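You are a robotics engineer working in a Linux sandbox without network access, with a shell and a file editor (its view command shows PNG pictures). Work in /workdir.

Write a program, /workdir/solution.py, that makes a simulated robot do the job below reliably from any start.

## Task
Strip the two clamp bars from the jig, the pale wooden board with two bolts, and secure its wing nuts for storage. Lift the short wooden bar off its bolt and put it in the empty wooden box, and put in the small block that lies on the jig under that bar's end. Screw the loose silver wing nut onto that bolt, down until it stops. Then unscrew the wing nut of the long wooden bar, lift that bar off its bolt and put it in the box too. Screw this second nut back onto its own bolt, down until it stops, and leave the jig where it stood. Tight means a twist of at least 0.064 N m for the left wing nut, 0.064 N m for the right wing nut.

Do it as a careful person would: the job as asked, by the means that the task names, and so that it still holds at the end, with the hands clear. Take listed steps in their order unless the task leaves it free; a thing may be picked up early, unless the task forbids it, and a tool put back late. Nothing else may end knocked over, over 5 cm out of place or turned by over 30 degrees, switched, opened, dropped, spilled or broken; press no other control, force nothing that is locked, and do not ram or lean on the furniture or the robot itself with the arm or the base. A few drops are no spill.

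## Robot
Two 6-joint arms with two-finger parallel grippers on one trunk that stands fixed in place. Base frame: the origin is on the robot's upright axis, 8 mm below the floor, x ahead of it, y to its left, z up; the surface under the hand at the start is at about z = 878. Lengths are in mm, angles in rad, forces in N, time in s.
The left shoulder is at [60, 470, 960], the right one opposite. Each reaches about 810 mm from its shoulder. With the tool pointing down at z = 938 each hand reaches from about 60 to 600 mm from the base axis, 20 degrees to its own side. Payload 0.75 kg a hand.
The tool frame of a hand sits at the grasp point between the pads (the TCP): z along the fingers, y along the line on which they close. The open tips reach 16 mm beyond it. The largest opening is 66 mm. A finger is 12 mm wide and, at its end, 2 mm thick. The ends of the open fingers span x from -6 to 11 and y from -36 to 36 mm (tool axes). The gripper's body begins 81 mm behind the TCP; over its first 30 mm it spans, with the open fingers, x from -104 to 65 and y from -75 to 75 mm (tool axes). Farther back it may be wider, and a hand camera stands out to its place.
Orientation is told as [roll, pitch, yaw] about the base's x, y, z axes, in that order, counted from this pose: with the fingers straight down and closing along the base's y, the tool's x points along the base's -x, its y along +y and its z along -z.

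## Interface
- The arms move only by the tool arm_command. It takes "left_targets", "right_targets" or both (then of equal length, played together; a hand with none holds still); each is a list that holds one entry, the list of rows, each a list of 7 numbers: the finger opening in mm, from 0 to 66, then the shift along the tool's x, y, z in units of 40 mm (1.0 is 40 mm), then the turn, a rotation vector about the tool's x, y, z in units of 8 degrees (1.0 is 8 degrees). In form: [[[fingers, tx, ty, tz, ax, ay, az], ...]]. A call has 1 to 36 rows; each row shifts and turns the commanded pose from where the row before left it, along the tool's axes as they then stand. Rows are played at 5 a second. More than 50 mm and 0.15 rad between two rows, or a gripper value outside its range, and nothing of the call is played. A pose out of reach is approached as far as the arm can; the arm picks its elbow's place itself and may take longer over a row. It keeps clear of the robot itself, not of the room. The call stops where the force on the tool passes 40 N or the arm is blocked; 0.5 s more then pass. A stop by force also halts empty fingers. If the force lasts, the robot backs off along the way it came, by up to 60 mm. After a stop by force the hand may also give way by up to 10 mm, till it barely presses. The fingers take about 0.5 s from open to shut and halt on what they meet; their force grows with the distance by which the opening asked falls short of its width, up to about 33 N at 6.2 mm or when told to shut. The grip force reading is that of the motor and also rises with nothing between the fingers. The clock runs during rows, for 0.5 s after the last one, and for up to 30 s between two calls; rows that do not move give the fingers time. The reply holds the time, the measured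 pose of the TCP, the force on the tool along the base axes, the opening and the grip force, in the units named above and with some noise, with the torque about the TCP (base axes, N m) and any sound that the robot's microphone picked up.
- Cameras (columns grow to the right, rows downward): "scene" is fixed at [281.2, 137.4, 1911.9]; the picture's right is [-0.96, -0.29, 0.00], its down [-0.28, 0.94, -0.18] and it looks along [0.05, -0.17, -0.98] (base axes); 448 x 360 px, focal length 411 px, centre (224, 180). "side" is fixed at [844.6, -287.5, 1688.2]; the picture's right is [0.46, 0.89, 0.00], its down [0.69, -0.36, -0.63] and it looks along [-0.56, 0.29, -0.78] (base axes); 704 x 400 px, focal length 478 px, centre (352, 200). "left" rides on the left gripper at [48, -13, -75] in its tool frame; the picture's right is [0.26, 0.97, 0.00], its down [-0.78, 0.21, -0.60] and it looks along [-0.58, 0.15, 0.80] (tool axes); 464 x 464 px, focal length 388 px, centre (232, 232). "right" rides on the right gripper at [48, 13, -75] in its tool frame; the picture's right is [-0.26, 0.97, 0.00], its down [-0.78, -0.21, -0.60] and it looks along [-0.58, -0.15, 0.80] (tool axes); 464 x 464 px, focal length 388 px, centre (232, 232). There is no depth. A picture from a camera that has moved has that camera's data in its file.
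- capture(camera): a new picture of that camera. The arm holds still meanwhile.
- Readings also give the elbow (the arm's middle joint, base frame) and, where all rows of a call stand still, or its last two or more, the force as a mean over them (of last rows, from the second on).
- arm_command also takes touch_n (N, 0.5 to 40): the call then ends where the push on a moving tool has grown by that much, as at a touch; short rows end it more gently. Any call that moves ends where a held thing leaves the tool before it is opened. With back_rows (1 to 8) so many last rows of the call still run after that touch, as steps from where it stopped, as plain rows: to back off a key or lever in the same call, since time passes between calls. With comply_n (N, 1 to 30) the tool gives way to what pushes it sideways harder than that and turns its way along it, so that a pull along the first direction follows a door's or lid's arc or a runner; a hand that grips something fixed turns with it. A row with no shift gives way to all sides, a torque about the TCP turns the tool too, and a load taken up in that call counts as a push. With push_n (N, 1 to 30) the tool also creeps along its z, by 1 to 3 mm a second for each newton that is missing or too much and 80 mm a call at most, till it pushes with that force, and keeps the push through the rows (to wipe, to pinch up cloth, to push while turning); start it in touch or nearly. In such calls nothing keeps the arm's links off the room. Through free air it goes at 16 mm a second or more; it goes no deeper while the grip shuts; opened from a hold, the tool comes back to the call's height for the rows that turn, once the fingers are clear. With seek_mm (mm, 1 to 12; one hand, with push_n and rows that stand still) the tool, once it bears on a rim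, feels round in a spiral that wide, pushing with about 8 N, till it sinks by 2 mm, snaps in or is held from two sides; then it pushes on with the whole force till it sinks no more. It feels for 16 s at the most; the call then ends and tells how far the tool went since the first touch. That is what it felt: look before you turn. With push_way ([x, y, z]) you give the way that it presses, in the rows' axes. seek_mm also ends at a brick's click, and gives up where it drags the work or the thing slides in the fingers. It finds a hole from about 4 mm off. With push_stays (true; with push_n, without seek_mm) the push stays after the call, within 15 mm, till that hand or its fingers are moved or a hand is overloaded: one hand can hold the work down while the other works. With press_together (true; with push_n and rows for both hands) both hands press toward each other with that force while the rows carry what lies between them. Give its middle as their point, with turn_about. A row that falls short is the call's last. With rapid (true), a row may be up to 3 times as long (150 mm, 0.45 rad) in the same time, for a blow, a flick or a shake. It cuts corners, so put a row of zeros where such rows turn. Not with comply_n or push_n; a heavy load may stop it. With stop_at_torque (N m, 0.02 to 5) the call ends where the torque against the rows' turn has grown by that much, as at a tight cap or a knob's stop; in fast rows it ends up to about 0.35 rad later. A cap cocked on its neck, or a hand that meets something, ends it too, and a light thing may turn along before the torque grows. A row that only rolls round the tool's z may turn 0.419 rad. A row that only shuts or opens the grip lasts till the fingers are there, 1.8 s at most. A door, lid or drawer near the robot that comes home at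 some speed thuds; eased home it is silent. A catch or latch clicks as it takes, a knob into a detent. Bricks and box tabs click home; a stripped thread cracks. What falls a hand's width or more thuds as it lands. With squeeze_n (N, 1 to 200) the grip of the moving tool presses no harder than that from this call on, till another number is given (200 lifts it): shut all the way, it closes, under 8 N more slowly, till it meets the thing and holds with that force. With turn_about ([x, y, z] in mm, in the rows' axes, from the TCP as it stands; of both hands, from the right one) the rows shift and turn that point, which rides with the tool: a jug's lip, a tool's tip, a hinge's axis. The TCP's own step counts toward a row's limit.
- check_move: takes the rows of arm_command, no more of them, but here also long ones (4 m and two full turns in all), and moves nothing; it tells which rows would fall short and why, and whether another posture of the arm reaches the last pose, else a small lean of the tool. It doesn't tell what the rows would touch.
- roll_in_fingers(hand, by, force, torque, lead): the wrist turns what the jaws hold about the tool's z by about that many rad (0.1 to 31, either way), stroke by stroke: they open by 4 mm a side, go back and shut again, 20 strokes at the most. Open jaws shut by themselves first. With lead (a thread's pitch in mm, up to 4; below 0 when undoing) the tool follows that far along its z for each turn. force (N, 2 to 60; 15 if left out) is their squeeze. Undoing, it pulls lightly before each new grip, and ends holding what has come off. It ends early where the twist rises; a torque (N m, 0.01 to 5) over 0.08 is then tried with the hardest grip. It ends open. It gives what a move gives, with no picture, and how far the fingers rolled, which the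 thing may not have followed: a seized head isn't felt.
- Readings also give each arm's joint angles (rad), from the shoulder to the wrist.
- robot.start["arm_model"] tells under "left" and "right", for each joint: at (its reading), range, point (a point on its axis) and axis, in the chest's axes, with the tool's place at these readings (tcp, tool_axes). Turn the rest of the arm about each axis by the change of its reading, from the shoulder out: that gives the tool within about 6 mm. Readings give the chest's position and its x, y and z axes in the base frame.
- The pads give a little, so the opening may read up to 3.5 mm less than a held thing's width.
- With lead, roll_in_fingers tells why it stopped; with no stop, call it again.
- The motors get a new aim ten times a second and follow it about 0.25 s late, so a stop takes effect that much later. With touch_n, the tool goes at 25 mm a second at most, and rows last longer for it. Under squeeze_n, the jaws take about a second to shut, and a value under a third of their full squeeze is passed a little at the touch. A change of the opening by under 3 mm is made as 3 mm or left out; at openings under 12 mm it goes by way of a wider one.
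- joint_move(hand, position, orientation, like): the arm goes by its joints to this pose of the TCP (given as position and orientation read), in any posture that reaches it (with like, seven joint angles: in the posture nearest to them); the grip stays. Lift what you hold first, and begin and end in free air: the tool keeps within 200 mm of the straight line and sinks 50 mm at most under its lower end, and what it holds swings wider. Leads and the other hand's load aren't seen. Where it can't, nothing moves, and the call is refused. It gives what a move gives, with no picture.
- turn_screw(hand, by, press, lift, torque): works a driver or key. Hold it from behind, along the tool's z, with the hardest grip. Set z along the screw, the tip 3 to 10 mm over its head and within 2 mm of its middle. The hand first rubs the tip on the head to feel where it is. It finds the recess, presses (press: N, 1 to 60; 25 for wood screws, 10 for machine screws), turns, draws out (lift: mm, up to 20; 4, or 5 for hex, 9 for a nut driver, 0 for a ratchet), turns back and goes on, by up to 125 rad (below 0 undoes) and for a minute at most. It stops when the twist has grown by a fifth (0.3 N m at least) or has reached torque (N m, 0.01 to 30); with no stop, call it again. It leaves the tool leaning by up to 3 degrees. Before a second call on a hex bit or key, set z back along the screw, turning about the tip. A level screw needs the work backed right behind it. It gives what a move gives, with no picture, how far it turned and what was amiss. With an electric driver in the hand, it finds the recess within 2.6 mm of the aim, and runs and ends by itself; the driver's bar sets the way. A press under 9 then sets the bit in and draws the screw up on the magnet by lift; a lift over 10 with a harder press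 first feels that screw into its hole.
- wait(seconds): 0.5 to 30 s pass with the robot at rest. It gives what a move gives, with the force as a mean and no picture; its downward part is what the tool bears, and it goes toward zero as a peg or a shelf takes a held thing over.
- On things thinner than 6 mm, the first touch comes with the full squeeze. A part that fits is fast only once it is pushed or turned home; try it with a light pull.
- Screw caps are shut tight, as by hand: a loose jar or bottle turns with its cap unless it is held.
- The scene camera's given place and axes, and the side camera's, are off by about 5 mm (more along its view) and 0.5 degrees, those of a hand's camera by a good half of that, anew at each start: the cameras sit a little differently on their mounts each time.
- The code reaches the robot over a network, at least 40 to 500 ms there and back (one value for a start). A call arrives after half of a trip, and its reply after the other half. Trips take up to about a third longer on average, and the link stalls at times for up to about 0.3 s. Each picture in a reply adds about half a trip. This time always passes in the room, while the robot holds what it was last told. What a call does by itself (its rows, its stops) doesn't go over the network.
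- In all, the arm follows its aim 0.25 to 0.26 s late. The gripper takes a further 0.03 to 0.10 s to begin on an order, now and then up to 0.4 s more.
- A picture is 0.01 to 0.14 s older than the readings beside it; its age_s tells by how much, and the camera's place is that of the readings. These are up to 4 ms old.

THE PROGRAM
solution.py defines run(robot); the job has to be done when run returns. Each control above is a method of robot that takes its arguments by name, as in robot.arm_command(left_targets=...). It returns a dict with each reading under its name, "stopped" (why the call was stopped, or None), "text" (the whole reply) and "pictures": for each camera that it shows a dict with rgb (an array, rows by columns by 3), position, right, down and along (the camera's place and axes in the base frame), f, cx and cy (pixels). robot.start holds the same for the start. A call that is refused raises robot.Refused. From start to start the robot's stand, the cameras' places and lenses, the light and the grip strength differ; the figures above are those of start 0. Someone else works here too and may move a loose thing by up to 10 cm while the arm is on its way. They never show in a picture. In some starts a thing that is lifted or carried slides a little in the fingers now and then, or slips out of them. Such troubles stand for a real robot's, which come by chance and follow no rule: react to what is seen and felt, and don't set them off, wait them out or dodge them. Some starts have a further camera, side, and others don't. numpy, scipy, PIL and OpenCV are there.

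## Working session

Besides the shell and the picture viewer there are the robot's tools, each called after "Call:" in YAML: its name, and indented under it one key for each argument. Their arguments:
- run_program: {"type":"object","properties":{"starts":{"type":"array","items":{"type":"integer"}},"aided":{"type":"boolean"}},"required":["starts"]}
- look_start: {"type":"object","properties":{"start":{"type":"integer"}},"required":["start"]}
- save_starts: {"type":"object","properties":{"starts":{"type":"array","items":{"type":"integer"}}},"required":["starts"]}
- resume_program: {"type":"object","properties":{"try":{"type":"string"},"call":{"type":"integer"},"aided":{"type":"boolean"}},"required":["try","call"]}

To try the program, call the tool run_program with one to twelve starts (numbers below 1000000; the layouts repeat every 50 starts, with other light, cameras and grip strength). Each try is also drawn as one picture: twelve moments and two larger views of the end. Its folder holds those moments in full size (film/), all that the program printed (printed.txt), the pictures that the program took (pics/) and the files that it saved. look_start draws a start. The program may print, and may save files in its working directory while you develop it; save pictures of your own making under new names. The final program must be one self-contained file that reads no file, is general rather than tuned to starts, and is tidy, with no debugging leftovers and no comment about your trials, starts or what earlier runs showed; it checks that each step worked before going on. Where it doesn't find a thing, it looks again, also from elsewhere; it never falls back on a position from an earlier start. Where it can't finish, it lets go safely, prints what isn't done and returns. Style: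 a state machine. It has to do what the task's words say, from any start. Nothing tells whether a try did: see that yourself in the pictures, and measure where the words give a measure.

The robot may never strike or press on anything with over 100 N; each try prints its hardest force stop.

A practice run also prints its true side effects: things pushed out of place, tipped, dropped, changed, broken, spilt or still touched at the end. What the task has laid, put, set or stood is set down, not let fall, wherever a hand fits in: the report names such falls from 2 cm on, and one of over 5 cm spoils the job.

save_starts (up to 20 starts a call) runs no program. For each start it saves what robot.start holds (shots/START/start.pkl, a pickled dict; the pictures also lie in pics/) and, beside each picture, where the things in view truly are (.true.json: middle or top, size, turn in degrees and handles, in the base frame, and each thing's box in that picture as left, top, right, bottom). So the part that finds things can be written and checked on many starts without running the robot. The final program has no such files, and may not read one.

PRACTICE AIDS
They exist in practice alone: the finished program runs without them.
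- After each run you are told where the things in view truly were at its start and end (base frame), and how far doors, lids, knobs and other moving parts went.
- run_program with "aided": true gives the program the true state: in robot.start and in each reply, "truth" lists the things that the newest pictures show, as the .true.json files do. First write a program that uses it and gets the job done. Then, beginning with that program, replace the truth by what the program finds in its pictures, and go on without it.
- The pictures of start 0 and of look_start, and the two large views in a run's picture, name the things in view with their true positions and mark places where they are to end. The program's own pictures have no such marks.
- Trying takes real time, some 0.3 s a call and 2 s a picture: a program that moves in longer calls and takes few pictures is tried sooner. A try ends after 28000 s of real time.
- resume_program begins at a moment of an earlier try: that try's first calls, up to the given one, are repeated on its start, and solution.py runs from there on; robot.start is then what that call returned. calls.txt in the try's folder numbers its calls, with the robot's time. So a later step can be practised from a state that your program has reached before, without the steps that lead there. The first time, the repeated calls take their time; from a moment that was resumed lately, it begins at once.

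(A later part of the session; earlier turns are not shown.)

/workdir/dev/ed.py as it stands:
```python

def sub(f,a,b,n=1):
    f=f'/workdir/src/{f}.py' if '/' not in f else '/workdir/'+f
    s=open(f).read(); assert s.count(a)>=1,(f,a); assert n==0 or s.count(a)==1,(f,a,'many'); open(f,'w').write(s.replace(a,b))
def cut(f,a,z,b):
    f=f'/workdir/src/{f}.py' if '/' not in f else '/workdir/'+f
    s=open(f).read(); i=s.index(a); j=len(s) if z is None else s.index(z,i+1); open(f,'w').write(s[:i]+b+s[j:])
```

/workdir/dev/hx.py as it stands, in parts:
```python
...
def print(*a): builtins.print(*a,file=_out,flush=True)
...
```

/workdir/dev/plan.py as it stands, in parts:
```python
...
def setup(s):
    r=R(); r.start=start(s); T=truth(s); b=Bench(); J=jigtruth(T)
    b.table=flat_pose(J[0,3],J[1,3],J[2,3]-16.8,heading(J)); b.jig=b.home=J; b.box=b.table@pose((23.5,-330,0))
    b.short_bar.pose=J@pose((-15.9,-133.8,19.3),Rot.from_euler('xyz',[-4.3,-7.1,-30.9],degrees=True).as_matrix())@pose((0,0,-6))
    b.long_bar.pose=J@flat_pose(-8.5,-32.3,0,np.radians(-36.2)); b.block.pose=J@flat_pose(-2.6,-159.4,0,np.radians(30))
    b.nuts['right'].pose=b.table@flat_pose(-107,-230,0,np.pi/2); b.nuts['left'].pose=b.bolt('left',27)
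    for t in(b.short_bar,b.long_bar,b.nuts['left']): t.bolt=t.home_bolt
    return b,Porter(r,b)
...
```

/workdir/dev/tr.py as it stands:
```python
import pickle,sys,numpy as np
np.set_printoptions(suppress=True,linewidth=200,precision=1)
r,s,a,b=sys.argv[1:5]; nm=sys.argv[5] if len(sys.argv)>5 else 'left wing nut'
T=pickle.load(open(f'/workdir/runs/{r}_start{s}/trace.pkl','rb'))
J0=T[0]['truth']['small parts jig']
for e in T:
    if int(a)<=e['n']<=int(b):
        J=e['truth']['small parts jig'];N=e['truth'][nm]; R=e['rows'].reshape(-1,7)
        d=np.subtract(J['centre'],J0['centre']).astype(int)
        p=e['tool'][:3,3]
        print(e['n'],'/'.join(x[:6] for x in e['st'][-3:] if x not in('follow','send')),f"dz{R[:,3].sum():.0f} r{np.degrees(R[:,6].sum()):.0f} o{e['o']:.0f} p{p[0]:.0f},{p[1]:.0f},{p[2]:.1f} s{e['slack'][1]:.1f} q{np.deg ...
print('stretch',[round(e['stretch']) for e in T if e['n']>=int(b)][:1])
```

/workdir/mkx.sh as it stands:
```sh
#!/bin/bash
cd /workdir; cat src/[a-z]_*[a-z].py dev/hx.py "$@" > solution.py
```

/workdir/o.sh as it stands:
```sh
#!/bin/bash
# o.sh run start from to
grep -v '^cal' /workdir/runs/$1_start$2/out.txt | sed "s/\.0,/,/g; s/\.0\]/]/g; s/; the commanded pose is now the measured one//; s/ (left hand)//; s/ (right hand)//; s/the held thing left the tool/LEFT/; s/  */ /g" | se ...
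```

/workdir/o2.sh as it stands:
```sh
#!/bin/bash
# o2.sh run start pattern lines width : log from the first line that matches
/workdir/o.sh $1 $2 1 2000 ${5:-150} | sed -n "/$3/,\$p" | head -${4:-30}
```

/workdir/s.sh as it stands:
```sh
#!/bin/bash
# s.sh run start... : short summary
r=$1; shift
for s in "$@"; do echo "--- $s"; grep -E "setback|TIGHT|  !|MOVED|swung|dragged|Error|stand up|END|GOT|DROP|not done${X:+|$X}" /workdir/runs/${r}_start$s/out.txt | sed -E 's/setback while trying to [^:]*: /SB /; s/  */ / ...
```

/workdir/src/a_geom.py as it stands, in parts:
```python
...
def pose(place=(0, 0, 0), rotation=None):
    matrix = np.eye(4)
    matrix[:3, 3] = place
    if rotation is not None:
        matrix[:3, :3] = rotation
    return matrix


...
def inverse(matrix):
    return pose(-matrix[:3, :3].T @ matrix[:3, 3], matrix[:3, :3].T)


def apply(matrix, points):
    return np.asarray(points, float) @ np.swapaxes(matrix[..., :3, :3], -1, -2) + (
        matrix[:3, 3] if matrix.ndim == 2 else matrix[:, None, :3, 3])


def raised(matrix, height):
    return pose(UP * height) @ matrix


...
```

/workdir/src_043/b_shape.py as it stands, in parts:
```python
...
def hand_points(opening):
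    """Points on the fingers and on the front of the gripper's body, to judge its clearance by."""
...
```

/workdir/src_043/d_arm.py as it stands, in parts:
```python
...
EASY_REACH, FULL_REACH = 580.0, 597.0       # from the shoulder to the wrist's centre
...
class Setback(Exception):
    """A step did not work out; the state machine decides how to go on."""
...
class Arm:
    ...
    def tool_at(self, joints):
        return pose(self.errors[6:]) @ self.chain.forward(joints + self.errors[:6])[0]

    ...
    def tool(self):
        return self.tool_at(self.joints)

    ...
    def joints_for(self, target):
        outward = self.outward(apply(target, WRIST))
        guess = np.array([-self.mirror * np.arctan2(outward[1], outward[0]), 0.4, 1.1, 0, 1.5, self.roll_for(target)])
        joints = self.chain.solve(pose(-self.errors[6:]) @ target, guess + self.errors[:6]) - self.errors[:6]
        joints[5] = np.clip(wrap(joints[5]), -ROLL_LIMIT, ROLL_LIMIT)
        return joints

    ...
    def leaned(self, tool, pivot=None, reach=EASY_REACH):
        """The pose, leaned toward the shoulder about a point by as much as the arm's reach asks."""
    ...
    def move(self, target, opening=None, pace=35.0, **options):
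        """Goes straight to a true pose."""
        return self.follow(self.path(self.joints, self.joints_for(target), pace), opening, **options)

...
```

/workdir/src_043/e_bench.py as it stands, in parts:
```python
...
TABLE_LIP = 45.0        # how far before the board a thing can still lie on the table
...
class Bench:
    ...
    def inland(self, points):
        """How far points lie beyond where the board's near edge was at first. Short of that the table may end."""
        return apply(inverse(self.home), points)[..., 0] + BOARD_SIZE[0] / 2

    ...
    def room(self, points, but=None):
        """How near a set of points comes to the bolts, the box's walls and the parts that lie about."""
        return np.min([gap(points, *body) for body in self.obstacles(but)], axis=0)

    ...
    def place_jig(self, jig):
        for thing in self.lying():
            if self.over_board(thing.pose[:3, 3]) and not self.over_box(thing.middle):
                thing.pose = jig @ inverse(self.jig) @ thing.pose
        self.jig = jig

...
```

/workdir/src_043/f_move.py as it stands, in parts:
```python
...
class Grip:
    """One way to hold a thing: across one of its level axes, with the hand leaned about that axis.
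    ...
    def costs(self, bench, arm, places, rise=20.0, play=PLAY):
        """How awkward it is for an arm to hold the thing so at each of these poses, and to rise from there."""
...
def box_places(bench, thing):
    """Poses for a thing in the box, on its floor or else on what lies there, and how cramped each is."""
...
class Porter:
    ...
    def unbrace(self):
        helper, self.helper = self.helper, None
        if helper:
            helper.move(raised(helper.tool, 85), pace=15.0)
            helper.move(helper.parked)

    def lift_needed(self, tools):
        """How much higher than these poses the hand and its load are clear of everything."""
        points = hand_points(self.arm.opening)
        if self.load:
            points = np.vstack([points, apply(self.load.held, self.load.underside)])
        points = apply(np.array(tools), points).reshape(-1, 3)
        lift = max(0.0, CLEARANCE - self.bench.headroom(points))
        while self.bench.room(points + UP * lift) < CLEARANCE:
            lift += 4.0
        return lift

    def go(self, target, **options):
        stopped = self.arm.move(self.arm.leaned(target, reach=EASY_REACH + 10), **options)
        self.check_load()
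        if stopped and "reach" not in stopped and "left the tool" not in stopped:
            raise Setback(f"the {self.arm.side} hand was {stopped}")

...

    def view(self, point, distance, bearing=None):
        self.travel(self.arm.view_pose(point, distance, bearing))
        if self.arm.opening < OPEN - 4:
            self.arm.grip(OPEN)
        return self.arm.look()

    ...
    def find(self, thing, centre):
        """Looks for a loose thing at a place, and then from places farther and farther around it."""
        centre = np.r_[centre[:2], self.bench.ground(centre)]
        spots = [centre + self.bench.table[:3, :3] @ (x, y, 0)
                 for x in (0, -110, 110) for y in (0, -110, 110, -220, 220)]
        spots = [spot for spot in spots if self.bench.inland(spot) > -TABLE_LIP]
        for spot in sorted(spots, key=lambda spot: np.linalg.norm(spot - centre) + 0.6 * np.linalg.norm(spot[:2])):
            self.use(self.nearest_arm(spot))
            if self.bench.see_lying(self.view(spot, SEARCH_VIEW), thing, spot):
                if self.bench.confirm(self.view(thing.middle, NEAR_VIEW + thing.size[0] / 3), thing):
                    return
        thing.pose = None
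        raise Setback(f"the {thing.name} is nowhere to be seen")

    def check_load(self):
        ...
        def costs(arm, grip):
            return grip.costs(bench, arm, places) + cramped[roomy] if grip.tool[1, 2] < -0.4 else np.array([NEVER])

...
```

View /tmp/a.png

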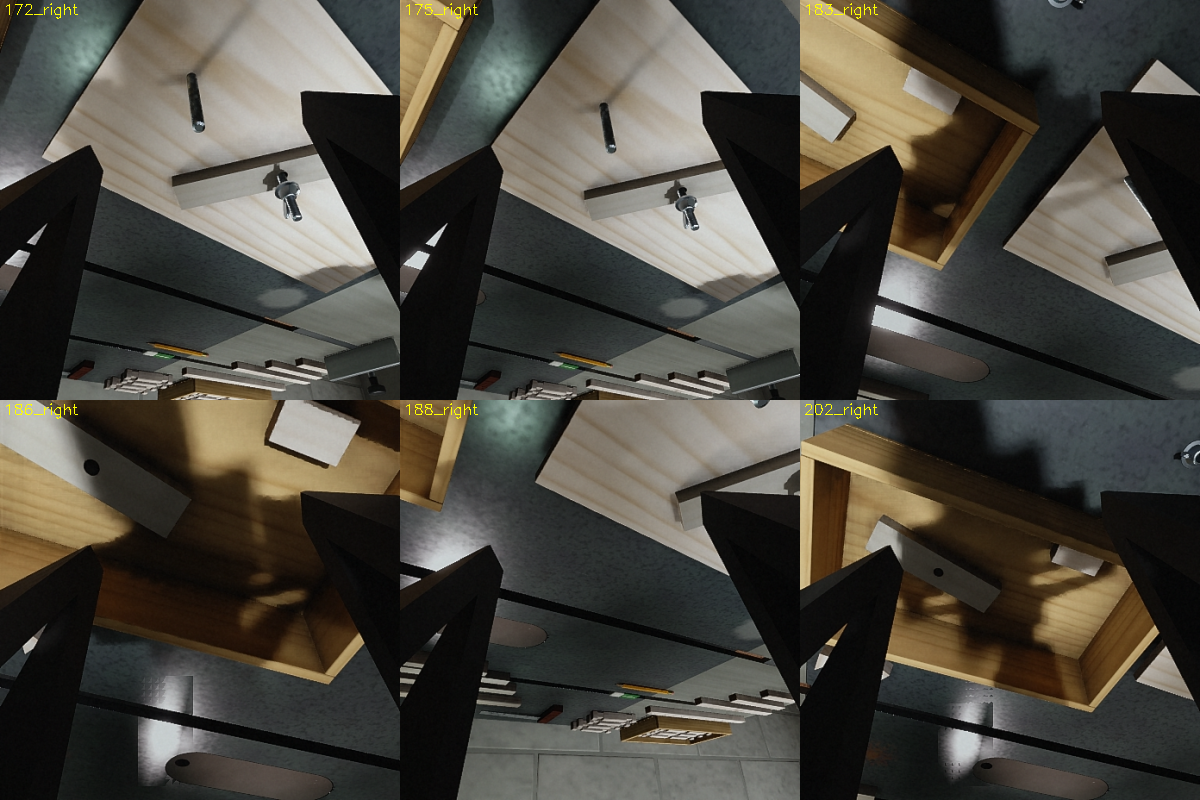

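```bash
cd /workdir/dev && head -20 plan.py | cut -c1-250 && cat > p10.py <<'E'
from ed import *
cut('f_move','    def go(self, target','    def view(self','''    def within_reach(self, tool):
        return self.arm.leaned(tool, reach=EASY_REACH + 10)

    def go(self, target, **options):
        stopped = self.arm.move(self.within_reach(target), **options)
        self.check_load()
        if stopped and "reach" not in stopped and "left the tool" not in stopped:
            raise Setback(f"the {self.arm.side} hand was {stopped}")

    def clear_level(self, *ends):
        """How high both ends of a crossing must be for all of it to be clear. A hand that swings round dips."""
        arm, level = self.arm, -np.inf
        for _ in range(8):
            start, goal = (arm.joints_for(self.within_reach(raised(end, max(level - end[2, 3], 0)))) for end in ends)
            path = [arm.tool_at(joints) for joints in [start] + arm.path(start, goal, 15.0)]
            low = [max(tool[2, 3], level) + lift for tool in path for lift in [self.lift_needed(tool)] if lift > 0.5]
            if not low:
                break
            level = max(low) + 2
        return level

    def travel(self, target):
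        """Rises as far as needed, and crosses over to a pose or to the first clear place above it."""
        self.unbrace()
        start, target = self.arm.tool, raised(target, self.lift_needed(self.within_reach(target)))
        level = self.clear_level(start, target)
        if level > start[2, 3]:
            self.go(raised(start, level - start[2, 3] + 1), pace=20.0)
        self.go(raised(target, max(level - target[2, 3], 0)))
        if level > target[2, 3] + 5:
            self.go(target)

''')
sub('f_move','''    def lift_needed(self, tools):
        """How much higher than these poses the hand''','''    def lift_needed(self, tool):
        """How much higher than this pose the hand''')
sub('f_move',"apply(np.array(tools), points).reshape(-1, 3)","apply(tool, points)")
cut('f_move',"        spots = [centre + self.bench.table","        for spot in sorted(","""        nearer = np.clip(self.bench.inland(centre) + TABLE_LIP / 2, 30, 110)
        spots = [centre + self.bench.table[:3, :2] @ (x, y)
                 for x in (0, -nearer, 110) for y in (0, -110, 110, -220, 220)]
""")
E
python p10.py; grep -n lift_needed ../src/*.py *.py | cut -c1-100
```

```text
from eng import *
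for _f in ('d_arm','e_bench','f_move','g_nuts','h_job'): exec(open(f'/workdir/src/{_f}.py').read())
class R: pass
def setup(s):
    r=R(); r.start=start(s); T=truth(s); b=Bench(); J=jigtruth(T)
    b.table=flat_pose(J[0,3],J[1,3],J[2,3]-16.8,heading(J)); b.jig=b.home=J; b.box=b.table@pose((23.5,-330,0))
    b.short_bar.pose=J@pose((-15.9,-133.8,19.3),Rot.from_euler('xyz',[-4.3,-7.1,-30.9],degrees=True).as_matrix())@pose((0,0,-6))
    b.long_bar.pose=J@flat_pose(-8.5,-32.3,0,np.radians(-36.2)); b.block.pose=J@flat_pose(-2.6,-159.4,0,np.radians(30))
    b.nuts['right'].pose=b.table@flat_pose(-107,-230,0,np.pi/2); b.nuts['left'].pose=b.bolt('left',27)
    for t in(b.short_bar,b.long_bar,b.nuts['left']): t.bolt=t.home_bolt
    return b,Porter(r,b)
def fake(b,P,out):
    def pick(arm,grip): P.arm=arm; P.load=grip.thing; grip.thing.held=inverse(grip.tool); grip.thing.bolt=None; out.append(f'{arm.side[0]}{grip.lean:.0f}')
    def put(pl,play=16):
        th=P.load; th.pose=pl; l=inverse(b.jig)@pl; rm=b.room(apply(pl@inverse(th.held),hand_points(35)),th); th.held=P.load=None
        if b.over_board(pl[:3,3]): out.append(f'({l[0,3]:.0f},{l[1,3]:.0f},{np.degrees(heading(l)):.0f})')
        else: out.append(f'[{rm:.0f} {b.room(apply(pl,th.underside+UP*5),th):.0f}]')
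    P.pick,P.put=pick,put; P.view=P.travel=P.overview=b.box_moved=lambda *a:None; b.see_again=b.see_box=lambda *a,**k:True; X=R(); X.without=lambda *a:0; Arm.look=lambda s:X
if __name__=='__main__':
  for s in map(int,sys.argv[1:]):
../src/f_move.py:196:    def lift_needed(self, tool):
../src/f_move.py:222:            low = [max(tool[2, 3], level) + lift for tool in path for lift in [
../src/f_move.py:231:        start, target = self.arm.tool, raised(target, self.lift_needed(self.wit
e6.py:73:sub('f_move','''    def lift_needed(''','''    def brace(self, side):
e6.py:91:    def lift_needed(''')
p10.py:17:            low = [max(tool[2, 3], level) + lift for tool in path for lift in [self.lift_n
p10.py:26:        start, target = self.arm.tool, raised(target, self.lift_needed(self.within_reach(t
p10.py:35:sub('f_move','''    def lift_needed(self, tools):
p10.py:36:        """How much higher than these poses the hand''','''    def lift_needed(self, tool)
```

```bash
cd /workdir/dev && cat > hd.py <<'E'
from plan import *
import time
b,P=setup(15); a=P.arm=P.arms[1]; bar=b.long_bar
b.place_jig(pose((-48,79,0))@b.jig); b.short_bar.pose=b.block.pose=None; bar.bolt=None
a.joints=np.array([1.087,0.799,0.766,-0.67,1.018,1.052]); a.opening=26
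for sign in(-1,1):
  for lean in(-40,40):
    g=Grip(bar,1,sign,lean)
    if (a.tool@inverse(g.tool))[2,2]<.95: continue
    P.load=bar; bar.held=inverse(g.tool); places,cr=box_places(b,bar); c=g.costs(b,a,places,60.,8.)+cr
    if c.min()==np.inf: continue
    target=raised(places[c.argmin()]@g.tool,75); start=raised(a.tool,-60); target=raised(target,P.lift_needed(target))
    path=[start]+[a.tool_at(j) for j in a.path(a.joints_for(start),a.joints_for(target),15.)]
    old=max(t[2,3]+P.lift_needed(t) for t in path if P.lift_needed(t)>0)
    t0=time.time(); new=P.clear_level(start,target); dt=time.time()-t0
    for name,level in(('old',old),('new',new)):
        e=[a.joints_for(P.within_reach(raised(x,max(level-x[2,3],0)))) for x in(start,target)]
        tools=np.array([a.tool_at(j) for j in a.path(*e,15.)])
        print(name,round(level),'min z',tools[:,2,3].min().round(),'room bar',b.room(apply(tools@bar.held,bar.underside)).min().round(),'hand',b.room(apply(tools,hand_points(26))).min().round(),f'{dt:.2f}s')
E
python hd.py
```

```text
old 1005 min z 961.0 room bar -3.0 hand 9.0 0.21s
new 1041 min z 998.0 room bar 21.0 hand 44.0 0.21s
old 1005 min z 961.0 room bar -3.0 hand 9.0 0.22s
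new 1041 min z 998.0 room bar 21.0 hand 44.0 0.22s
```

```bash
cd /workdir && ./mkx.sh dev/dbg.py && python -c "import solution" && rm -f out.txt && rm -rf runs/027* runs/028* && df -h . | tail -1
```

```text
/dev/vda        252G  5.8G   76G   8% /
```

Call:
run_program:
  starts: [515,565,573,585,502,570,506,508,510,511,512,517]
  aided: true

```text
start 515: the program ran to its end; ended at 2052 s after 1346 calls; force stops 2, the hardest at 40 N; side effects: none; picture: runs/046_start515/film.png
truly, at the start (base frame, mm): short hold-down bar middle [532.0, -61.0, 910.0], turned -32.0 degrees; kit box top [570.0, -258.0, 880.0], turned -90.0 degrees; heel block middle [546.0, -87.0, 899.0], turned -60.0 degrees; small parts jig middle [549.0, 72.0, 910.0], turned -90.0 degrees; long hold-down bar middle [541.0, 40.0, 897.0], turned -37.0 degrees; right wing nut middle [440.0, -157.0, 884.0], turned -90.0 degrees; left wing nut middle [543.0, 38.0, 926.0], turned -90.0 degrees; kit box middle [570.0, -258.0, 905.0], turned -90.0 degrees
truly, at the end (base frame, mm): short hold-down bar middle [584.0, -301.0, 887.0], turned 75.0 degrees; kit box top [569.0, -261.0, 880.0], turned -90.0 degrees; heel block middle [533.0, -193.0, 888.0], turned 180.0 degrees; small parts jig middle [544.0, 72.0, 910.0], turned -92.0 degrees; long hold-down bar middle [564.0, -255.0, 887.0], turned 77.0 degrees; kit box middle [569.0, -261.0, 905.0], turned -90.0 degrees; right wing nut middle [520.0, -60.0, 925.0], turned -126.0 degrees
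truly, parts that move: mitre gauge head turns from 0 (shut) to 60 (open) degrees: -0 at the start, -0 to -0 on the way, -0 at the end; mitre lock knob turns from 0 (shut) to 120 (open) degrees: -0 at the start, -0 to -0 on the way, -0 at the end

start 565: the program ran to its end; ended at 2222 s after 1322 calls; force stops 3, the hardest at 40 N; side effects: none; picture: runs/046_start565/film.png
truly, at the start (base frame, mm): short hold-down bar middle [532.0, -61.0, 910.0], turned -32.0 degrees; kit box top [570.0, -258.0, 880.0], turned -90.0 degrees; heel block middle [546.0, -87.0, 899.0], turned -60.0 degrees; small parts jig middle [549.0, 72.0, 910.0], turned -90.0 degrees; long hold-down bar middle [541.0, 40.0, 897.0], turned -37.0 degrees; right wing nut middle [440.0, -157.0, 884.0], turned -90.0 degrees; left wing nut middle [543.0, 38.0, 926.0], turned -90.0 degrees; kit box middle [570.0, -258.0, 905.0], turned -90.0 degrees
truly, at the end (base frame, mm): short hold-down bar middle [572.0, -293.0, 887.0], turned 77.0 degrees; kit box top [560.0, -262.0, 880.0], turned -88.0 degrees; heel block middle [514.0, -193.0, 888.0], turned 19.0 degrees; small parts jig middle [554.0, 70.0, 910.0], turned -89.0 degrees; long hold-down bar middle [547.0, -238.0, 887.0], turned -98.0 degrees; kit box middle [560.0, -262.0, 905.0], turned -88.0 degrees; right wing nut middle [536.0, -63.0, 925.0], turned -103.0 degrees
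truly, parts that move: mitre gauge head turns from 0 (shut) to 60 (open) degrees: -0 at the start, -0 to -0 on the way, -0 at the end

start 573: the program ran to its end; ended at 2376 s after 1265 calls; force stops 1, the hardest at 40 N; side effects: none; picture: runs/046_start573/film.png
truly, at the start (base frame, mm): short hold-down bar middle [479.0, -36.0, 913.0], turned -37.0 degrees; kit box top [498.0, -235.0, 884.0], turned -96.0 degrees; heel block middle [491.0, -63.0, 903.0], turned -65.0 degrees; small parts jig middle [508.0, 95.0, 914.0], turned -96.0 degrees; long hold-down bar middle [497.0, 64.0, 901.0], turned -42.0 degrees; right wing nut middle [379.0, -123.0, 887.0], turned -96.0 degrees; left wing nut middle [499.0, 61.0, 930.0], turned -96.0 degrees; kit box middle [498.0, -235.0, 909.0], turned -96.0 degrees
truly, at the end (base frame, mm): short hold-down bar middle [507.0, -273.0, 890.0], turned 70.0 degrees; kit box top [498.0, -238.0, 884.0], turned -96.0 degrees; heel block middle [473.0, -163.0, 891.0], turned -5.0 degrees; small parts jig middle [501.0, 96.0, 914.0], turned -95.0 degrees; long hold-down bar middle [493.0, -227.0, 896.0], turned 58.0 degrees; kit box middle [498.0, -238.0, 909.0], turned -96.0 degrees; pine offcut middle [623.0, -409.0, 886.0], turned -139.0 degrees; pine offcut middle [637.0, -365.0, 886.0], turned -15.0 degrees; pine offcut middle [632.0, -317.0, 889.0], turned -131.0 degrees; right wing nut middle [471.0, -35.0, 929.0], turned -111.0 degrees; left wing nut middle [492.0, 62.0, 930.0], turned 69.0 degrees
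truly, parts that move: mitre gauge head turns from 0 (shut) to 60 (open) degrees: -0 at the start, -0 to -0 on the way, -0 at the end

start 585: the program ran to its end; ended at 1959 s after 1291 calls; force stops 2, the hardest at 40 N; side effects: none; picture: runs/046_start585/film.png
truly, at the start (base frame, mm): short hold-down bar middle [460.0, -51.0, 907.0], turned -38.0 degrees; kit box top [476.0, -250.0, 878.0], turned -97.0 degrees; heel block middle [471.0, -78.0, 896.0], turned -66.0 degrees; small parts jig middle [491.0, 80.0, 907.0], turned -97.0 degrees; long hold-down bar middle [480.0, 49.0, 895.0], turned -43.0 degrees; right wing nut middle [358.0, -136.0, 881.0], turned -97.0 degrees; left wing nut middle [481.0, 47.0, 923.0], turned -97.0 degrees; kit box middle [476.0, -250.0, 903.0], turned -97.0 degrees; pine offcut middle [611.0, -336.0, 880.0], turned -132.0 degrees; pine offcut middle [612.0, -382.0, 880.0], turned -15.0 degrees; pine offcut middle [598.0, -425.0, 880.0], turned -140.0 degrees
truly, at the end (base frame, mm): short hold-down bar middle [478.0, -290.0, 884.0], turned 69.0 degrees; kit box top [474.0, -250.0, 878.0], turned -96.0 degrees; heel block middle [443.0, -179.0, 885.0], turned -7.0 degrees; small parts jig middle [492.0, 79.0, 907.0], turned -96.0 degrees; long hold-down bar middle [470.0, -232.0, 884.0], turned -114.0 degrees; kit box middle [474.0, -250.0, 903.0], turned -96.0 degrees; pine offcut middle [598.0, -425.0, 880.0], turned -140.0 degrees; pine offcut middle [612.0, -382.0, 880.0], turned -15.0 degrees; pine offcut middle [611.0, -336.0, 880.0], turned -132.0 degrees; right wing nut middle [459.0, -51.0, 922.0], turned -107.0 degrees; left wing nut middle [482.0, 45.0, 923.0], turned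 57.0 degrees; sanding block middle [586.0, -605.0, 888.0], turned -89.0 degrees

start 502: the program ran to its end; ended at 1958 s after 1206 calls; force stops 0; side effects: none; picture: runs/046_start502/film.png
truly, at the start (base frame, mm): short hold-down bar middle [428.0, 16.0, 897.0], turned -26.0 degrees; kit box top [486.0, -176.0, 868.0], turned -85.0 degrees; heel block middle [445.0, -8.0, 887.0], turned -54.0 degrees; small parts jig middle [431.0, 151.0, 898.0], turned -85.0 degrees; long hold-down bar middle [427.0, 118.0, 885.0], turned -31.0 degrees; right wing nut middle [347.0, -89.0, 871.0], turned -85.0 degrees; left wing nut middle [429.0, 116.0, 914.0], turned -85.0 degrees; kit box middle [486.0, -176.0, 893.0], turned -85.0 degrees
truly, at the end (base frame, mm): short hold-down bar middle [497.0, -215.0, 874.0], turned -99.0 degrees; kit box top [484.0, -175.0, 868.0], turned -85.0 degrees; heel block middle [444.0, -121.0, 879.0], turned -98.0 degrees; small parts jig middle [428.0, 152.0, 898.0], turned -86.0 degrees; long hold-down bar middle [459.0, -158.0, 874.0], turned 80.0 degrees; left wing nut middle [424.0, 118.0, 914.0], turned 37.0 degrees; kit box middle [484.0, -175.0, 893.0], turned -85.0 degrees; right wing nut middle [417.0, 19.0, 913.0], turned 174.0 degrees; pine offcut middle [642.0, -321.0, 871.0], turned -128.0 degrees; pine offcut middle [646.0, -276.0, 871.0], turned -3.0 degrees; pine offcut middle [636.0, -232.0, 871.0], turned -120.0 degrees

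start 570: the program ran to its end; ended at 1863 s after 1266 calls; force stops 0; side effects: none; picture: runs/046_start570/film.png
truly, at the start (base frame, mm): short hold-down bar middle [486.0, 73.0, 908.0], turned -35.0 degrees; kit box top [511.0, -125.0, 879.0], turned -94.0 degrees; heel block middle [498.0, 47.0, 897.0], turned -64.0 degrees; small parts jig middle [511.0, 206.0, 908.0], turned -94.0 degrees; long hold-down bar middle [501.0, 174.0, 895.0], turned -40.0 degrees; right wing nut middle [388.0, -17.0, 882.0], turned -94.0 degrees; left wing nut middle [502.0, 172.0, 924.0], turned -94.0 degrees; kit box middle [511.0, -125.0, 904.0], turned -94.0 degrees
truly, at the end (base frame, mm): short hold-down bar middle [514.0, -165.0, 885.0], turned -108.0 degrees; kit box top [509.0, -125.0, 879.0], turned -94.0 degrees; heel block middle [536.0, -79.0, 886.0], turned 42.0 degrees; small parts jig middle [503.0, 204.0, 908.0], turned -92.0 degrees; long hold-down bar middle [491.0, -102.0, 885.0], turned 80.0 degrees; left wing nut middle [495.0, 170.0, 924.0], turned -13.0 degrees; kit box middle [509.0, -125.0, 904.0], turned -94.0 degrees; right wing nut middle [478.0, 72.0, 923.0], turned 173.0 degrees; pine offcut middle [642.0, -294.0, 881.0], turned -137.0 degrees
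truly, parts that move: mitre gauge head turns from 0 (shut) to 60 (open) degrees: -0 at the start, -0 to -0 on the way, -0 at the end; mitre lock knob turns from 0 (shut) to 120 (open) degrees: -0 at the start, -0 to -0 on the way, -0 at the end

start 506: the program ran to its end; ended at 1741 s after 1145 calls; force stops 0; side effects: none; picture: runs/046_start506/film.png
truly, at the start (base frame, mm): short hold-down bar middle [395.0, 3.0, 909.0], turned -27.0 degrees; kit box top [447.0, -190.0, 879.0], turned -86.0 degrees; heel block middle [411.0, -21.0, 898.0], turned -56.0 degrees; small parts jig middle [402.0, 138.0, 909.0], turned -86.0 degrees; long hold-down bar middle [396.0, 105.0, 896.0], turned -32.0 degrees; left wing nut middle [398.0, 103.0, 925.0], turned -86.0 degrees; right wing nut middle [310.0, -99.0, 883.0], turned -86.0 degrees; kit box middle [447.0, -190.0, 904.0], turned -86.0 degrees; pine offcut middle [596.0, -250.0, 882.0], turned -121.0 degrees
truly, at the end (base frame, mm): short hold-down bar middle [456.0, -230.0, 886.0], turned -101.0 degrees; kit box top [439.0, -190.0, 879.0], turned -86.0 degrees; heel block middle [397.0, -119.0, 887.0], turned 4.0 degrees; small parts jig middle [403.0, 140.0, 909.0], turned -86.0 degrees; long hold-down bar middle [437.0, -147.0, 915.0], turned -110.0 degrees; kit box middle [439.0, -190.0, 904.0], turned -86.0 degrees; left wing nut middle [399.0, 105.0, 925.0], turned 48.0 degrees; pine offcut middle [597.0, -338.0, 884.0], turned -129.0 degrees; pine offcut middle [605.0, -294.0, 882.0], turned -5.0 degrees; pine offcut middle [596.0, -250.0, 882.0], turned -121.0 degrees; right wing nut middle [392.0, 6.0, 924.0], turned 154.0 degrees; sanding block middle [620.0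, -519.0, 889.0], turned -78.0 degrees

start 508: the program ran to its end; ended at 2012 s after 1197 calls; force stops 0; side effects: none; picture: runs/046_start508/film.png
truly, at the start (base frame, mm): short hold-down bar middle [399.0, 19.0, 908.0], turned -35.0 degrees; kit box top [426.0, -179.0, 879.0], turned -94.0 degrees; heel block middle [411.0, -7.0, 898.0], turned -63.0 degrees; small parts jig middle [423.0, 152.0, 909.0], turned -94.0 degrees; long hold-down bar middle [413.0, 120.0, 896.0], turned -40.0 degrees; left wing nut middle [415.0, 118.0, 925.0], turned -94.0 degrees; right wing nut middle [302.0, -71.0, 882.0], turned -94.0 degrees; kit box middle [426.0, -179.0, 904.0], turned -94.0 degrees; pine offcut middle [567.0, -255.0, 885.0], turned 141.0 degrees; pine offcut middle [569.0, -303.0, 881.0], turned -12.0 degrees; pine offcut middle [557.0, -347.0, 881.0], turned -137.0 degrees
truly, at the end (base frame, mm): short hold-down bar middle [434.0, -220.0, 885.0], turned -108.0 degrees; kit box top [424.0, -179.0, 879.0], turned -94.0 degrees; heel block middle [392.0, -106.0, 886.0], turned -4.0 degrees; small parts jig middle [423.0, 150.0, 909.0], turned -95.0 degrees; long hold-down bar middle [414.0, -151.0, 885.0], turned -108.0 degrees; kit box middle [424.0, -179.0, 904.0], turned -94.0 degrees; left wing nut middle [415.0, 116.0, 925.0], turned 39.0 degrees; pine offcut middle [557.0, -347.0, 881.0], turned -137.0 degrees; pine offcut middle [569.0, -303.0, 881.0], turned -12.0 degrees; pine offcut middle [567.0, -255.0, 885.0], turned 141.0 degrees; sanding block middle [555.0, -528.0, 889.0], turned -86.0 degrees; right wing nut middle [393.0, 19.0, 924.0], turned 152.0 degrees

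start 510: the program ran to its end; ended at 1876 s after 1231 calls; force stops 0; side effects: none; picture: runs/046_start510/film.png
truly, at the start (base frame, mm): short hold-down bar middle [439.0, 52.0, 902.0], turned -27.0 degrees; kit box top [492.0, -141.0, 873.0], turned -86.0 degrees; heel block middle [455.0, 28.0, 891.0], turned -56.0 degrees; small parts jig middle [445.0, 187.0, 903.0], turned -86.0 degrees; long hold-down bar middle [440.0, 154.0, 890.0], turned -32.0 degrees; right wing nut middle [355.0, -50.0, 876.0], turned -86.0 degrees; left wing nut middle [441.0, 152.0, 919.0], turned -86.0 degrees; kit box middle [492.0, -141.0, 898.0], turned -86.0 degrees
truly, at the end (base frame, mm): short hold-down bar middle [495.0, -186.0, 879.0], turned -105.0 degrees; kit box top [477.0, -145.0, 873.0], turned -86.0 degrees; heel block middle [445.0, -87.0, 880.0], turned -93.0 degrees; small parts jig middle [438.0, 187.0, 903.0], turned -83.0 degrees; long hold-down bar middle [466.0, -120.0, 879.0], turned -108.0 degrees; left wing nut middle [437.0, 152.0, 919.0], turned 40.0 degrees; kit box middle [477.0, -145.0, 898.0], turned -86.0 degrees; right wing nut middle [435.0, 53.0, 917.0], turned -32.0 degrees; pine offcut middle [645.0, -290.0, 875.0], turned -129.0 degrees
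truly, parts that move: mitre gauge head turns from 0 (shut) to 60 (open) degrees: -0 at the start, -0 to -0 on the way, -0 at the end

start 511: the program ran to its end; ended at 2313 s after 1237 calls; force stops 0; side effects: none; picture: runs/046_start511/film.png
truly, at the start (base frame, mm): short hold-down bar middle [366.0, -13.0, 897.0], turned -29.0 degrees; kit box top [411.0, -208.0, 868.0], turned -88.0 degrees; heel block middle [381.0, -39.0, 886.0], turned -58.0 degrees; small parts jig middle [378.0, 121.0, 898.0], turned -88.0 degrees; long hold-down bar middle [371.0, 89.0, 885.0], turned -34.0 degrees; left wing nut middle [373.0, 86.0, 914.0], turned -88.0 degrees; right wing nut middle [278.0, -112.0, 871.0], turned -88.0 degrees; kit box middle [411.0, -208.0, 893.0], turned -88.0 degrees; pine offcut middle [558.0, -274.0, 870.0], turned -123.0 degrees; pine offcut middle [565.0, -318.0, 870.0], turned -7.0 degrees
truly, at the end (base frame, mm): short hold-down bar middle [427.0, -244.0, 874.0], turned 77.0 degrees; kit box top [410.0, -208.0, 868.0], turned -88.0 degrees; heel block middle [373.0, -137.0, 875.0], turned -178.0 degrees; small parts jig middle [378.0, 122.0, 898.0], turned -90.0 degrees; long hold-down bar middle [399.0, -183.0, 874.0], turned -111.0 degrees; kit box middle [410.0, -208.0, 893.0], turned -88.0 degrees; left wing nut middle [372.0, 87.0, 913.0], turned 43.0 degrees; pine offcut middle [558.0, -364.0, 870.0], turned -132.0 degrees; pine offcut middle [565.0, -318.0, 870.0], turned -7.0 degrees; pine offcut middle [558.0, -274.0, 870.0], turned -123.0 degrees; right wing nut middle [359.0, -11.0, 912.0], turned -100.0 degrees; sanding block middle [572.0, -543.0, 878.0], turned -80.0 degrees

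start 512: the program ran to its end; ended at 1844 s after 1159 calls; force stops 0; side effects: none; picture: runs/046_start512/film.png
truly, at the start (base frame, mm): short hold-down bar middle [376.0, 19.0, 897.0], turned -30.0 degrees; kit box top [419.0, -176.0, 867.0], turned -89.0 degrees; heel block middle [391.0, -6.0, 886.0], turned -59.0 degrees; small parts jig middle [390.0, 153.0, 897.0], turned -89.0 degrees; long hold-down bar middle [383.0, 121.0, 884.0], turned -35.0 degrees; left wing nut middle [384.0, 119.0, 913.0], turned -89.0 degrees; right wing nut middle [287.0, -79.0, 871.0], turned -89.0 degrees; kit box middle [419.0, -176.0, 892.0], turned -89.0 degrees; pine offcut middle [564.0, -243.0, 870.0], turned -124.0 degrees; pine offcut middle [572.0, -288.0, 870.0], turned -8.0 degrees
truly, at the end (base frame, mm): short hold-down bar middle [426.0, -216.0, 874.0], turned -104.0 degrees; kit box top [418.0, -176.0, 867.0], turned -89.0 degrees; heel block middle [376.0, -104.0, 875.0], turned -179.0 degrees; small parts jig middle [394.0, 157.0, 897.0], turned -90.0 degrees; long hold-down bar middle [399.0, -152.0, 874.0], turned 69.0 degrees; kit box middle [418.0, -176.0, 892.0], turned -89.0 degrees; left wing nut middle [388.0, 122.0, 913.0], turned 32.0 degrees; right wing nut middle [374.0, 24.0, 912.0], turned -27.0 degrees; sanding block middle [576.0, -513.0, 877.0], turned -81.0 degrees

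start 517: the program ran to its end; ended at 1842 s after 1111 calls; force stops 0; side effects: none; picture: runs/046_start517/film.png
truly, at the start (base frame, mm): short hold-down bar middle [389.0, 96.0, 909.0], turned -24.0 degrees; kit box top [451.0, -94.0, 880.0], turned -83.0 degrees; heel block middle [406.0, 72.0, 898.0], turned -53.0 degrees; small parts jig middle [388.0, 231.0, 910.0], turned -83.0 degrees; long hold-down bar middle [385.0, 198.0, 897.0], turned -29.0 degrees; right wing nut middle [310.0, -10.0, 883.0], turned -83.0 degrees; left wing nut middle [387.0, 196.0, 926.0], turned -83.0 degrees; kit box middle [451.0, -94.0, 905.0], turned -83.0 degrees; pine offcut middle [600.0, -144.0, 885.0], turned -118.0 degrees; pine offcut middle [614.0, -193.0, 885.0], turned -2.0 degrees; pine offcut middle [611.0, -236.0, 882.0], turned -126.0 degrees
truly, at the end (base frame, mm): short hold-down bar middle [468.0, -136.0, 886.0], turned -98.0 degrees; kit box top [451.0, -94.0, 880.0], turned -83.0 degrees; heel block middle [479.0, -48.0, 887.0], turned -84.0 degrees; small parts jig middle [390.0, 227.0, 910.0], turned -84.0 degrees; long hold-down bar middle [436.0, -72.0, 886.0], turned -98.0 degrees; left wing nut middle [388.0, 192.0, 925.0], turned 41.0 degrees; right wing nut middle [385.0, 93.0, 924.0], turned 148.0 degrees; kit box middle [451.0, -94.0, 905.0], turned -83.0 degrees; pine offcut middle [611.0, -236.0, 882.0], turned -126.0 degrees; sanding block middle [641.0, -413.0, 890.0], turned -75.0 degrees; pine offcut middle [614.0, -193.0, 885.0], turned -2.0 degrees
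```

```bash
cd /workdir && ./s.sh 046 515 565 573 585 502 570 506 508 510 511 512 517 | grep -v -E "dragged|swung"; ./o2.sh 046 506 'stow long' 18 150
```

```text
--- 515
! 179 318.5 [' 5 (right hand): FORCE at 40 N
TIGHT 481/754 T27 r323 t5 h26.7 n49 -1 9 16 13 15 16
! 873 1349.6 [' 6 (left hand): FORCE at 40 N
TIGHT 1309/1990 T26 r153 t5 h26.4 n50 5 2 13 17 12 14
END 1346/2052 -5,0,0 y-2 t5
--- 565
! 174 339.1 [' 4 (right hand): FORCE at 40 N
TIGHT 475/820 T27 r347 t5 h25.4 n62 3 2 11 15 16 17
SB the left wing nut is not where it should be on its bolt
! 793 1377.0 [' 4 (left hand): FORCE at 40 N
! 940 1618.8 [' 4 (left hand): FORCE at 40 N
TIGHT 1259/2113 T26 r115 t5 h26.5 n64 6 10 15 14 13 16
END 1322/2222 5,-2,0 y1 t5
--- 573
! 50 116.8 [' 10 (left hand): LEFT
SB the short bar slipped out of the hand
TIGHT 501/951 T27 r343 t5 h26.5 n46 4 4 13 12 14 12
! 914 1750.2 [' 2 (left hand): FORCE at 40 N
TIGHT 1215/2275 T26 r164 t5 h26.7 n45 5 6 9 15 16 17
END 1265/2376 -7,1,0 y1 t5
--- 585
TIGHT 517/778 T27 r349 t5 h26.6 n47 1 5 13 15 16 15
! 784 1221.1 [' 6 (left hand): FORCE at 40 N
! 787 1225.1 [' 2 (left hand): FORCE at 40 N
TIGHT 1232/1866 T26 r153 t5 h26.8 n50 4 6 16 17 15 16
END 1291/1959 1,-1,0 y1 t5
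--- 502
TIGHT 520/857 T26 r260 t5 h26.6 n44 5 4 4 14 14 18
TIGHT 1185/1921 T26 r122 t5 h26.3 n51 5 11 17 14 14 13
END 1206/1958 -3,1,0 y-1 t5
--- 570
TIGHT 513/744 T27 r266 t5 h26.5 n57 4 7 10 17 16 16
! 888 1330.4 ["left hand out of reach, approached as far as the arm can: row 1 (row 1: the arm can't take that
SB the left wing nut is not where it should be on its bolt
TIGHT 1207/1778 T26 r80 t5 h27.2 n54 4 9 9 17 16 18
END 1266/1863 -8,-2,0 y2 t5
--- 506
TIGHT 472/741 T27 r241 t5 h26.7 n44 5 14 11 11 16 12
TIGHT 1138/1723 T26 r134 t5 h26.5 n51 9 8 8 16 13 19
END 1145/1741 1,2,0 y0 t5
--- 508
TIGHT 514/861 T26 r247 t5 h26.3 n51 2 10 13 15 18 12
TIGHT 1164/1952 T26 r134 t5 h26.3 n58 5 5 18 14 12 15
END 1197/2012 0,-2,0 y-1 t5
--- 510
TIGHT 479/754 T26 r51 t5 h26.4 n47 4 10 12 13 15 20
TIGHT 1172/1782 T26 r123 t5 h26.6 n52 5 8 13 17 16 16
END 1231/1876 -7,0,0 y3 t5
--- 511
SB the is not to be seen
TIGHT 472/894 T26 r350 t5 h26.7 n45 4 6 8 17 16 12
! 848 1599.2 [' 7 (right hand): LEFT
SB the long bar slipped out of the hand
TIGHT 1215/2267 T25 r132 t5 h26.7 n51 8 7 19 13 15 13
END 1237/2313 0,1,0 y-2 t5
--- 512
TIGHT 479/778 T26 r63 t5 h26.5 n58 2 5 12 21 15 13
TIGHT 1152/1825 T26 r122 t5 h26.8 n64 2 11 16 13 11 19
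END 1159/1844 4,4,0 y-1 t5
--- 517
TIGHT 449/750 T26 r231 t5 h26.7 n58 -0 15 17 15 13 16
TIGHT 1104/1823 T25 r125 t5 h26.5 n64 -0 10 16 14 11 14
END 1111/1842 2,-4,0 y-1 t5
== 726/1157 real 1626 cpu 155 stow long bar
 72 jig m0.22 s0.95 v0.31 (-9,21,0.2 y0) jig -9,20,0 y0 t5
 73 jig m0.14 s0.95 v0.19 (-8,21,0.2 y0) jig -9,20,0 y0 t5
742/1177 dragged l l [ 8. -21.] jig -5,-1,0 y1 t5
 74 jig m0.23 s0.95 v0.32 (-4,-0,0.4 y1) jig -5,-1,0 y1 t5
 75 again long bar m0.61 s0.87 v1.00 e4,-1,0 t5
 76 again long bar m0.46 s0.83 v0.73 e6,1,-0 t5
759/1199 picked long bar l 0.0 27.0 [-0.2 0. 19. ] jig -5,-1,0 y1 t5
 77 held m0.45 s0.83 v0.66 [-0.6 -0.2 17.8] -1 e2,-3,-0 t2
767/1210 released; fell 2.0 believed -0.0 e3,-1,0 t5 jig -5,-1,0 y1 t5
 78 again long bar m0.51 s0.77 v1.00 e0,-3,-1 t5
 79 again long bar m0.27 s0.64 v0.76 e3,-29,1 t5
782/1230 picked long bar r -10.0 26.5 [ 2.2 0. 19.2] jig -5,-1,0 y1 t5
 80 held m0.21 s0.53 v0.66 [ 1.7 -0.2 17. ] -4 e-10,-28,4 t2
796/1248 released; fell 0.0 believed 0.0 e-9,-27,-29 t22 jig -5,-1,0 y1 t5
 81 box m0.46 s0.73 v0.89 [-2.4 1. 2.9]
 82 again long bar NO m0.54 s0.38 v1.00 e-3,-17,-27 t21
== 800/1253 real 1724 cpu 164 screw_down left
```

```bash
cd /workdir/dev && python vw.py 2 1.2 046:506:78,79,80,82
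```

```text
(no output)
```

View /tmp/a.png

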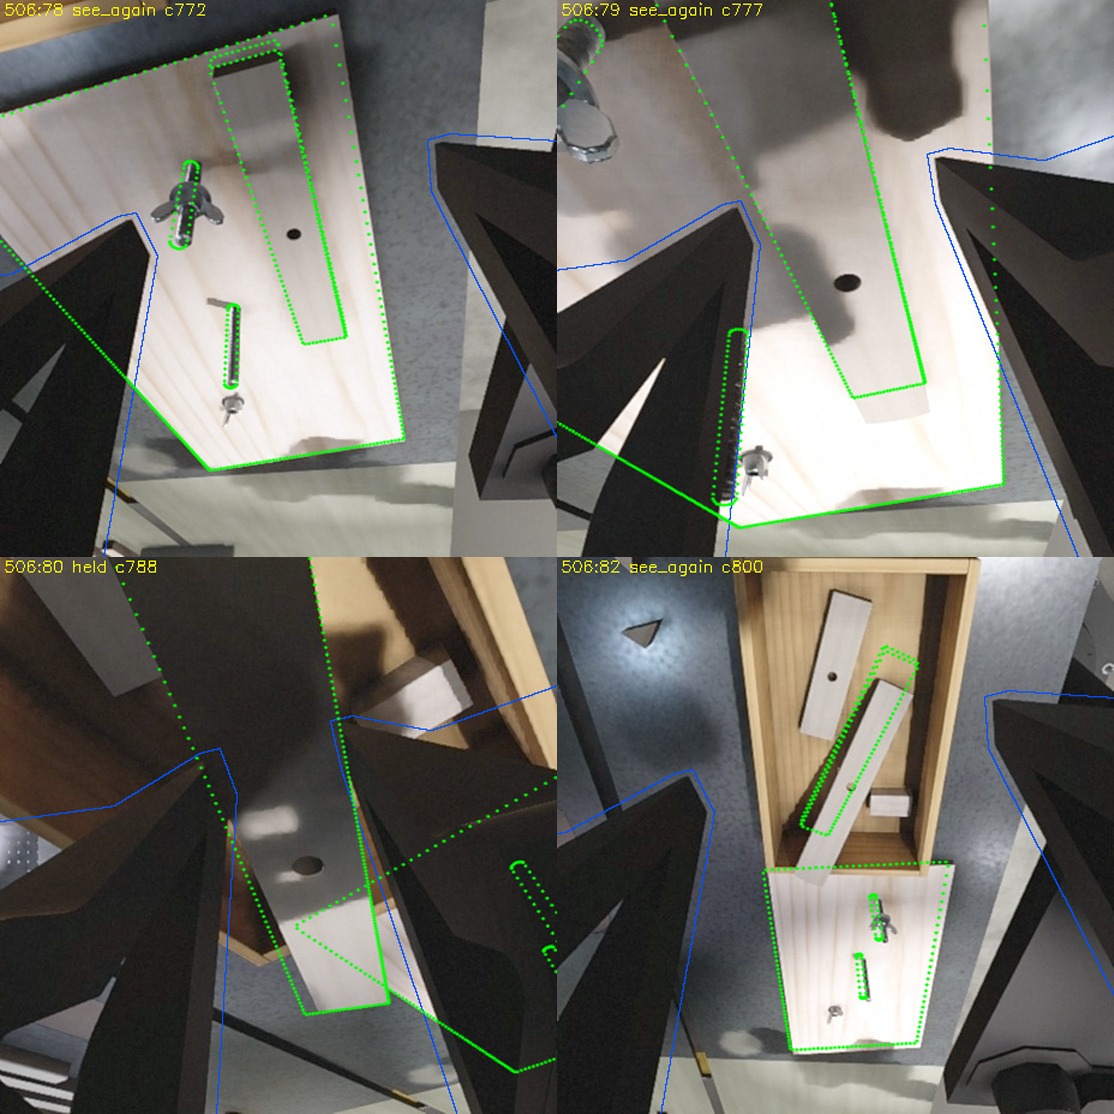

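```bash
cd /workdir/dev && python tr.py 046 506 768 783 'long hold-down bar' | cut -c1-170; cat jumps.py | cut -c1-200
```

```text
768 go/move dz-75 r-1 o43 p363,46,961.2 s0.4 q31.10 f-10 J-5,-1,0 y1 t5 N352,47,893 t5
769 go/move dz-157 r-63 o43 p293,361,1123.7 s-1.0 q-20.25 f-3 J-5,-1,0 y1 t5 N352,47,893 t5
770 go/move dz126 r-67 o0 p351,-46,1010.3 s-1.0 q25.63 f-5 J-5,-1,0 y1 t5 N352,47,893 t5
771 take/pick/grip dz0 r0 o66 p351,-45,1009.9 s1.0 q25.74 f-5 J-5,-1,0 y1 t5 N352,47,893 t5
773 take/pick/grip dz0 r0 o43 p351,-45,1009.7 s1.0 q25.77 f-5 J-5,-1,0 y1 t5 N352,47,893 t5
774 go/move dz43 r1 o43 p363,42,979.6 s1.0 q44.65 f-8 J-5,-1,0 y1 t5 N352,47,893 t5
775 go/move dz37 r0 o43 p361,42,943.6 s1.0 q45.14 f4 J-5,-1,0 y1 t5 N354,77,893 t5
776 go/move dz4 r-1 o43 p362,41,919.8 s0.6 q44.88 f2 J-5,-1,0 y1 t5 N354,77,893 t5
778 lower/move dz31 r-1 o43 p367,44,905.6 s-1.0 q46.63 f-2 J-5,-1,0 y1 t5 N354,77,893 t5
779 pick/lower/ease dz-7 r0 o43 p367,45,906.8 s1.0 q46.72 f-3 J-5,-1,0 y1 t5 N354,77,893 t5
780 lower/trim dz-0 r-0 o43 p367,45,906.8 s0.4 q46.70 f1 J-5,-1,0 y1 t5 N354,77,893 t5
781 lower/trim dz-0 r-0 o43 p366,46,906.7 s0.4 q46.76 f1 J-5,-1,0 y1 t5 N354,77,893 t5
782 take/pick/grip dz0 r0 o26 p366,46,906.7 s0.4 q46.78 f0 J-5,-1,0 y1 t5 N353,77,893 t4
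783 go/move dz-92 r1 o26 p366,47,978.6 s0.4 q44.94 f-8 J-5,-1,0 y1 t5 N354,79,966 t6
stretch [590]
import pickle,glob,sys,numpy as np
for f in sorted(sum([glob.glob(f'/workdir/runs/{r}_start*/trace.pkl') for r in sys.argv[1:]],[])):
    T=pickle.load(open(f,'rb')); out=[]
    for nm in('right wing nut','kit box','heel block'):
        E=[e for e in T if e['truth'].get(nm)]
        if not E: continue
        p0=np.array(E[0]['truth'][nm]['centre'])
        for e in E:
            d=np.array(e['truth'][nm]['centre'])-p0
            if np.linalg.norm(d)>9:
                if d[2]<5: out.append(f"{nm} n{e['n']} {d.astype(int)} {'/'.join(e['st'][-5:-2])}")
                break
    # slips: time since pick
    last=None
    for a,e in zip(T,T[1:]):
        if 'pick' in e['st'] and 'grip' in e['st']: last=e
        if 'check_load' in e['st'] and 'check_load' not in a['st'] and last: out.append(f"slip {e['t']-last['t']:.0f}s in {'/'.join(e['st'][:3])}")
    if out: print(f.split('/')[-2],*out,sep=' | ')
```

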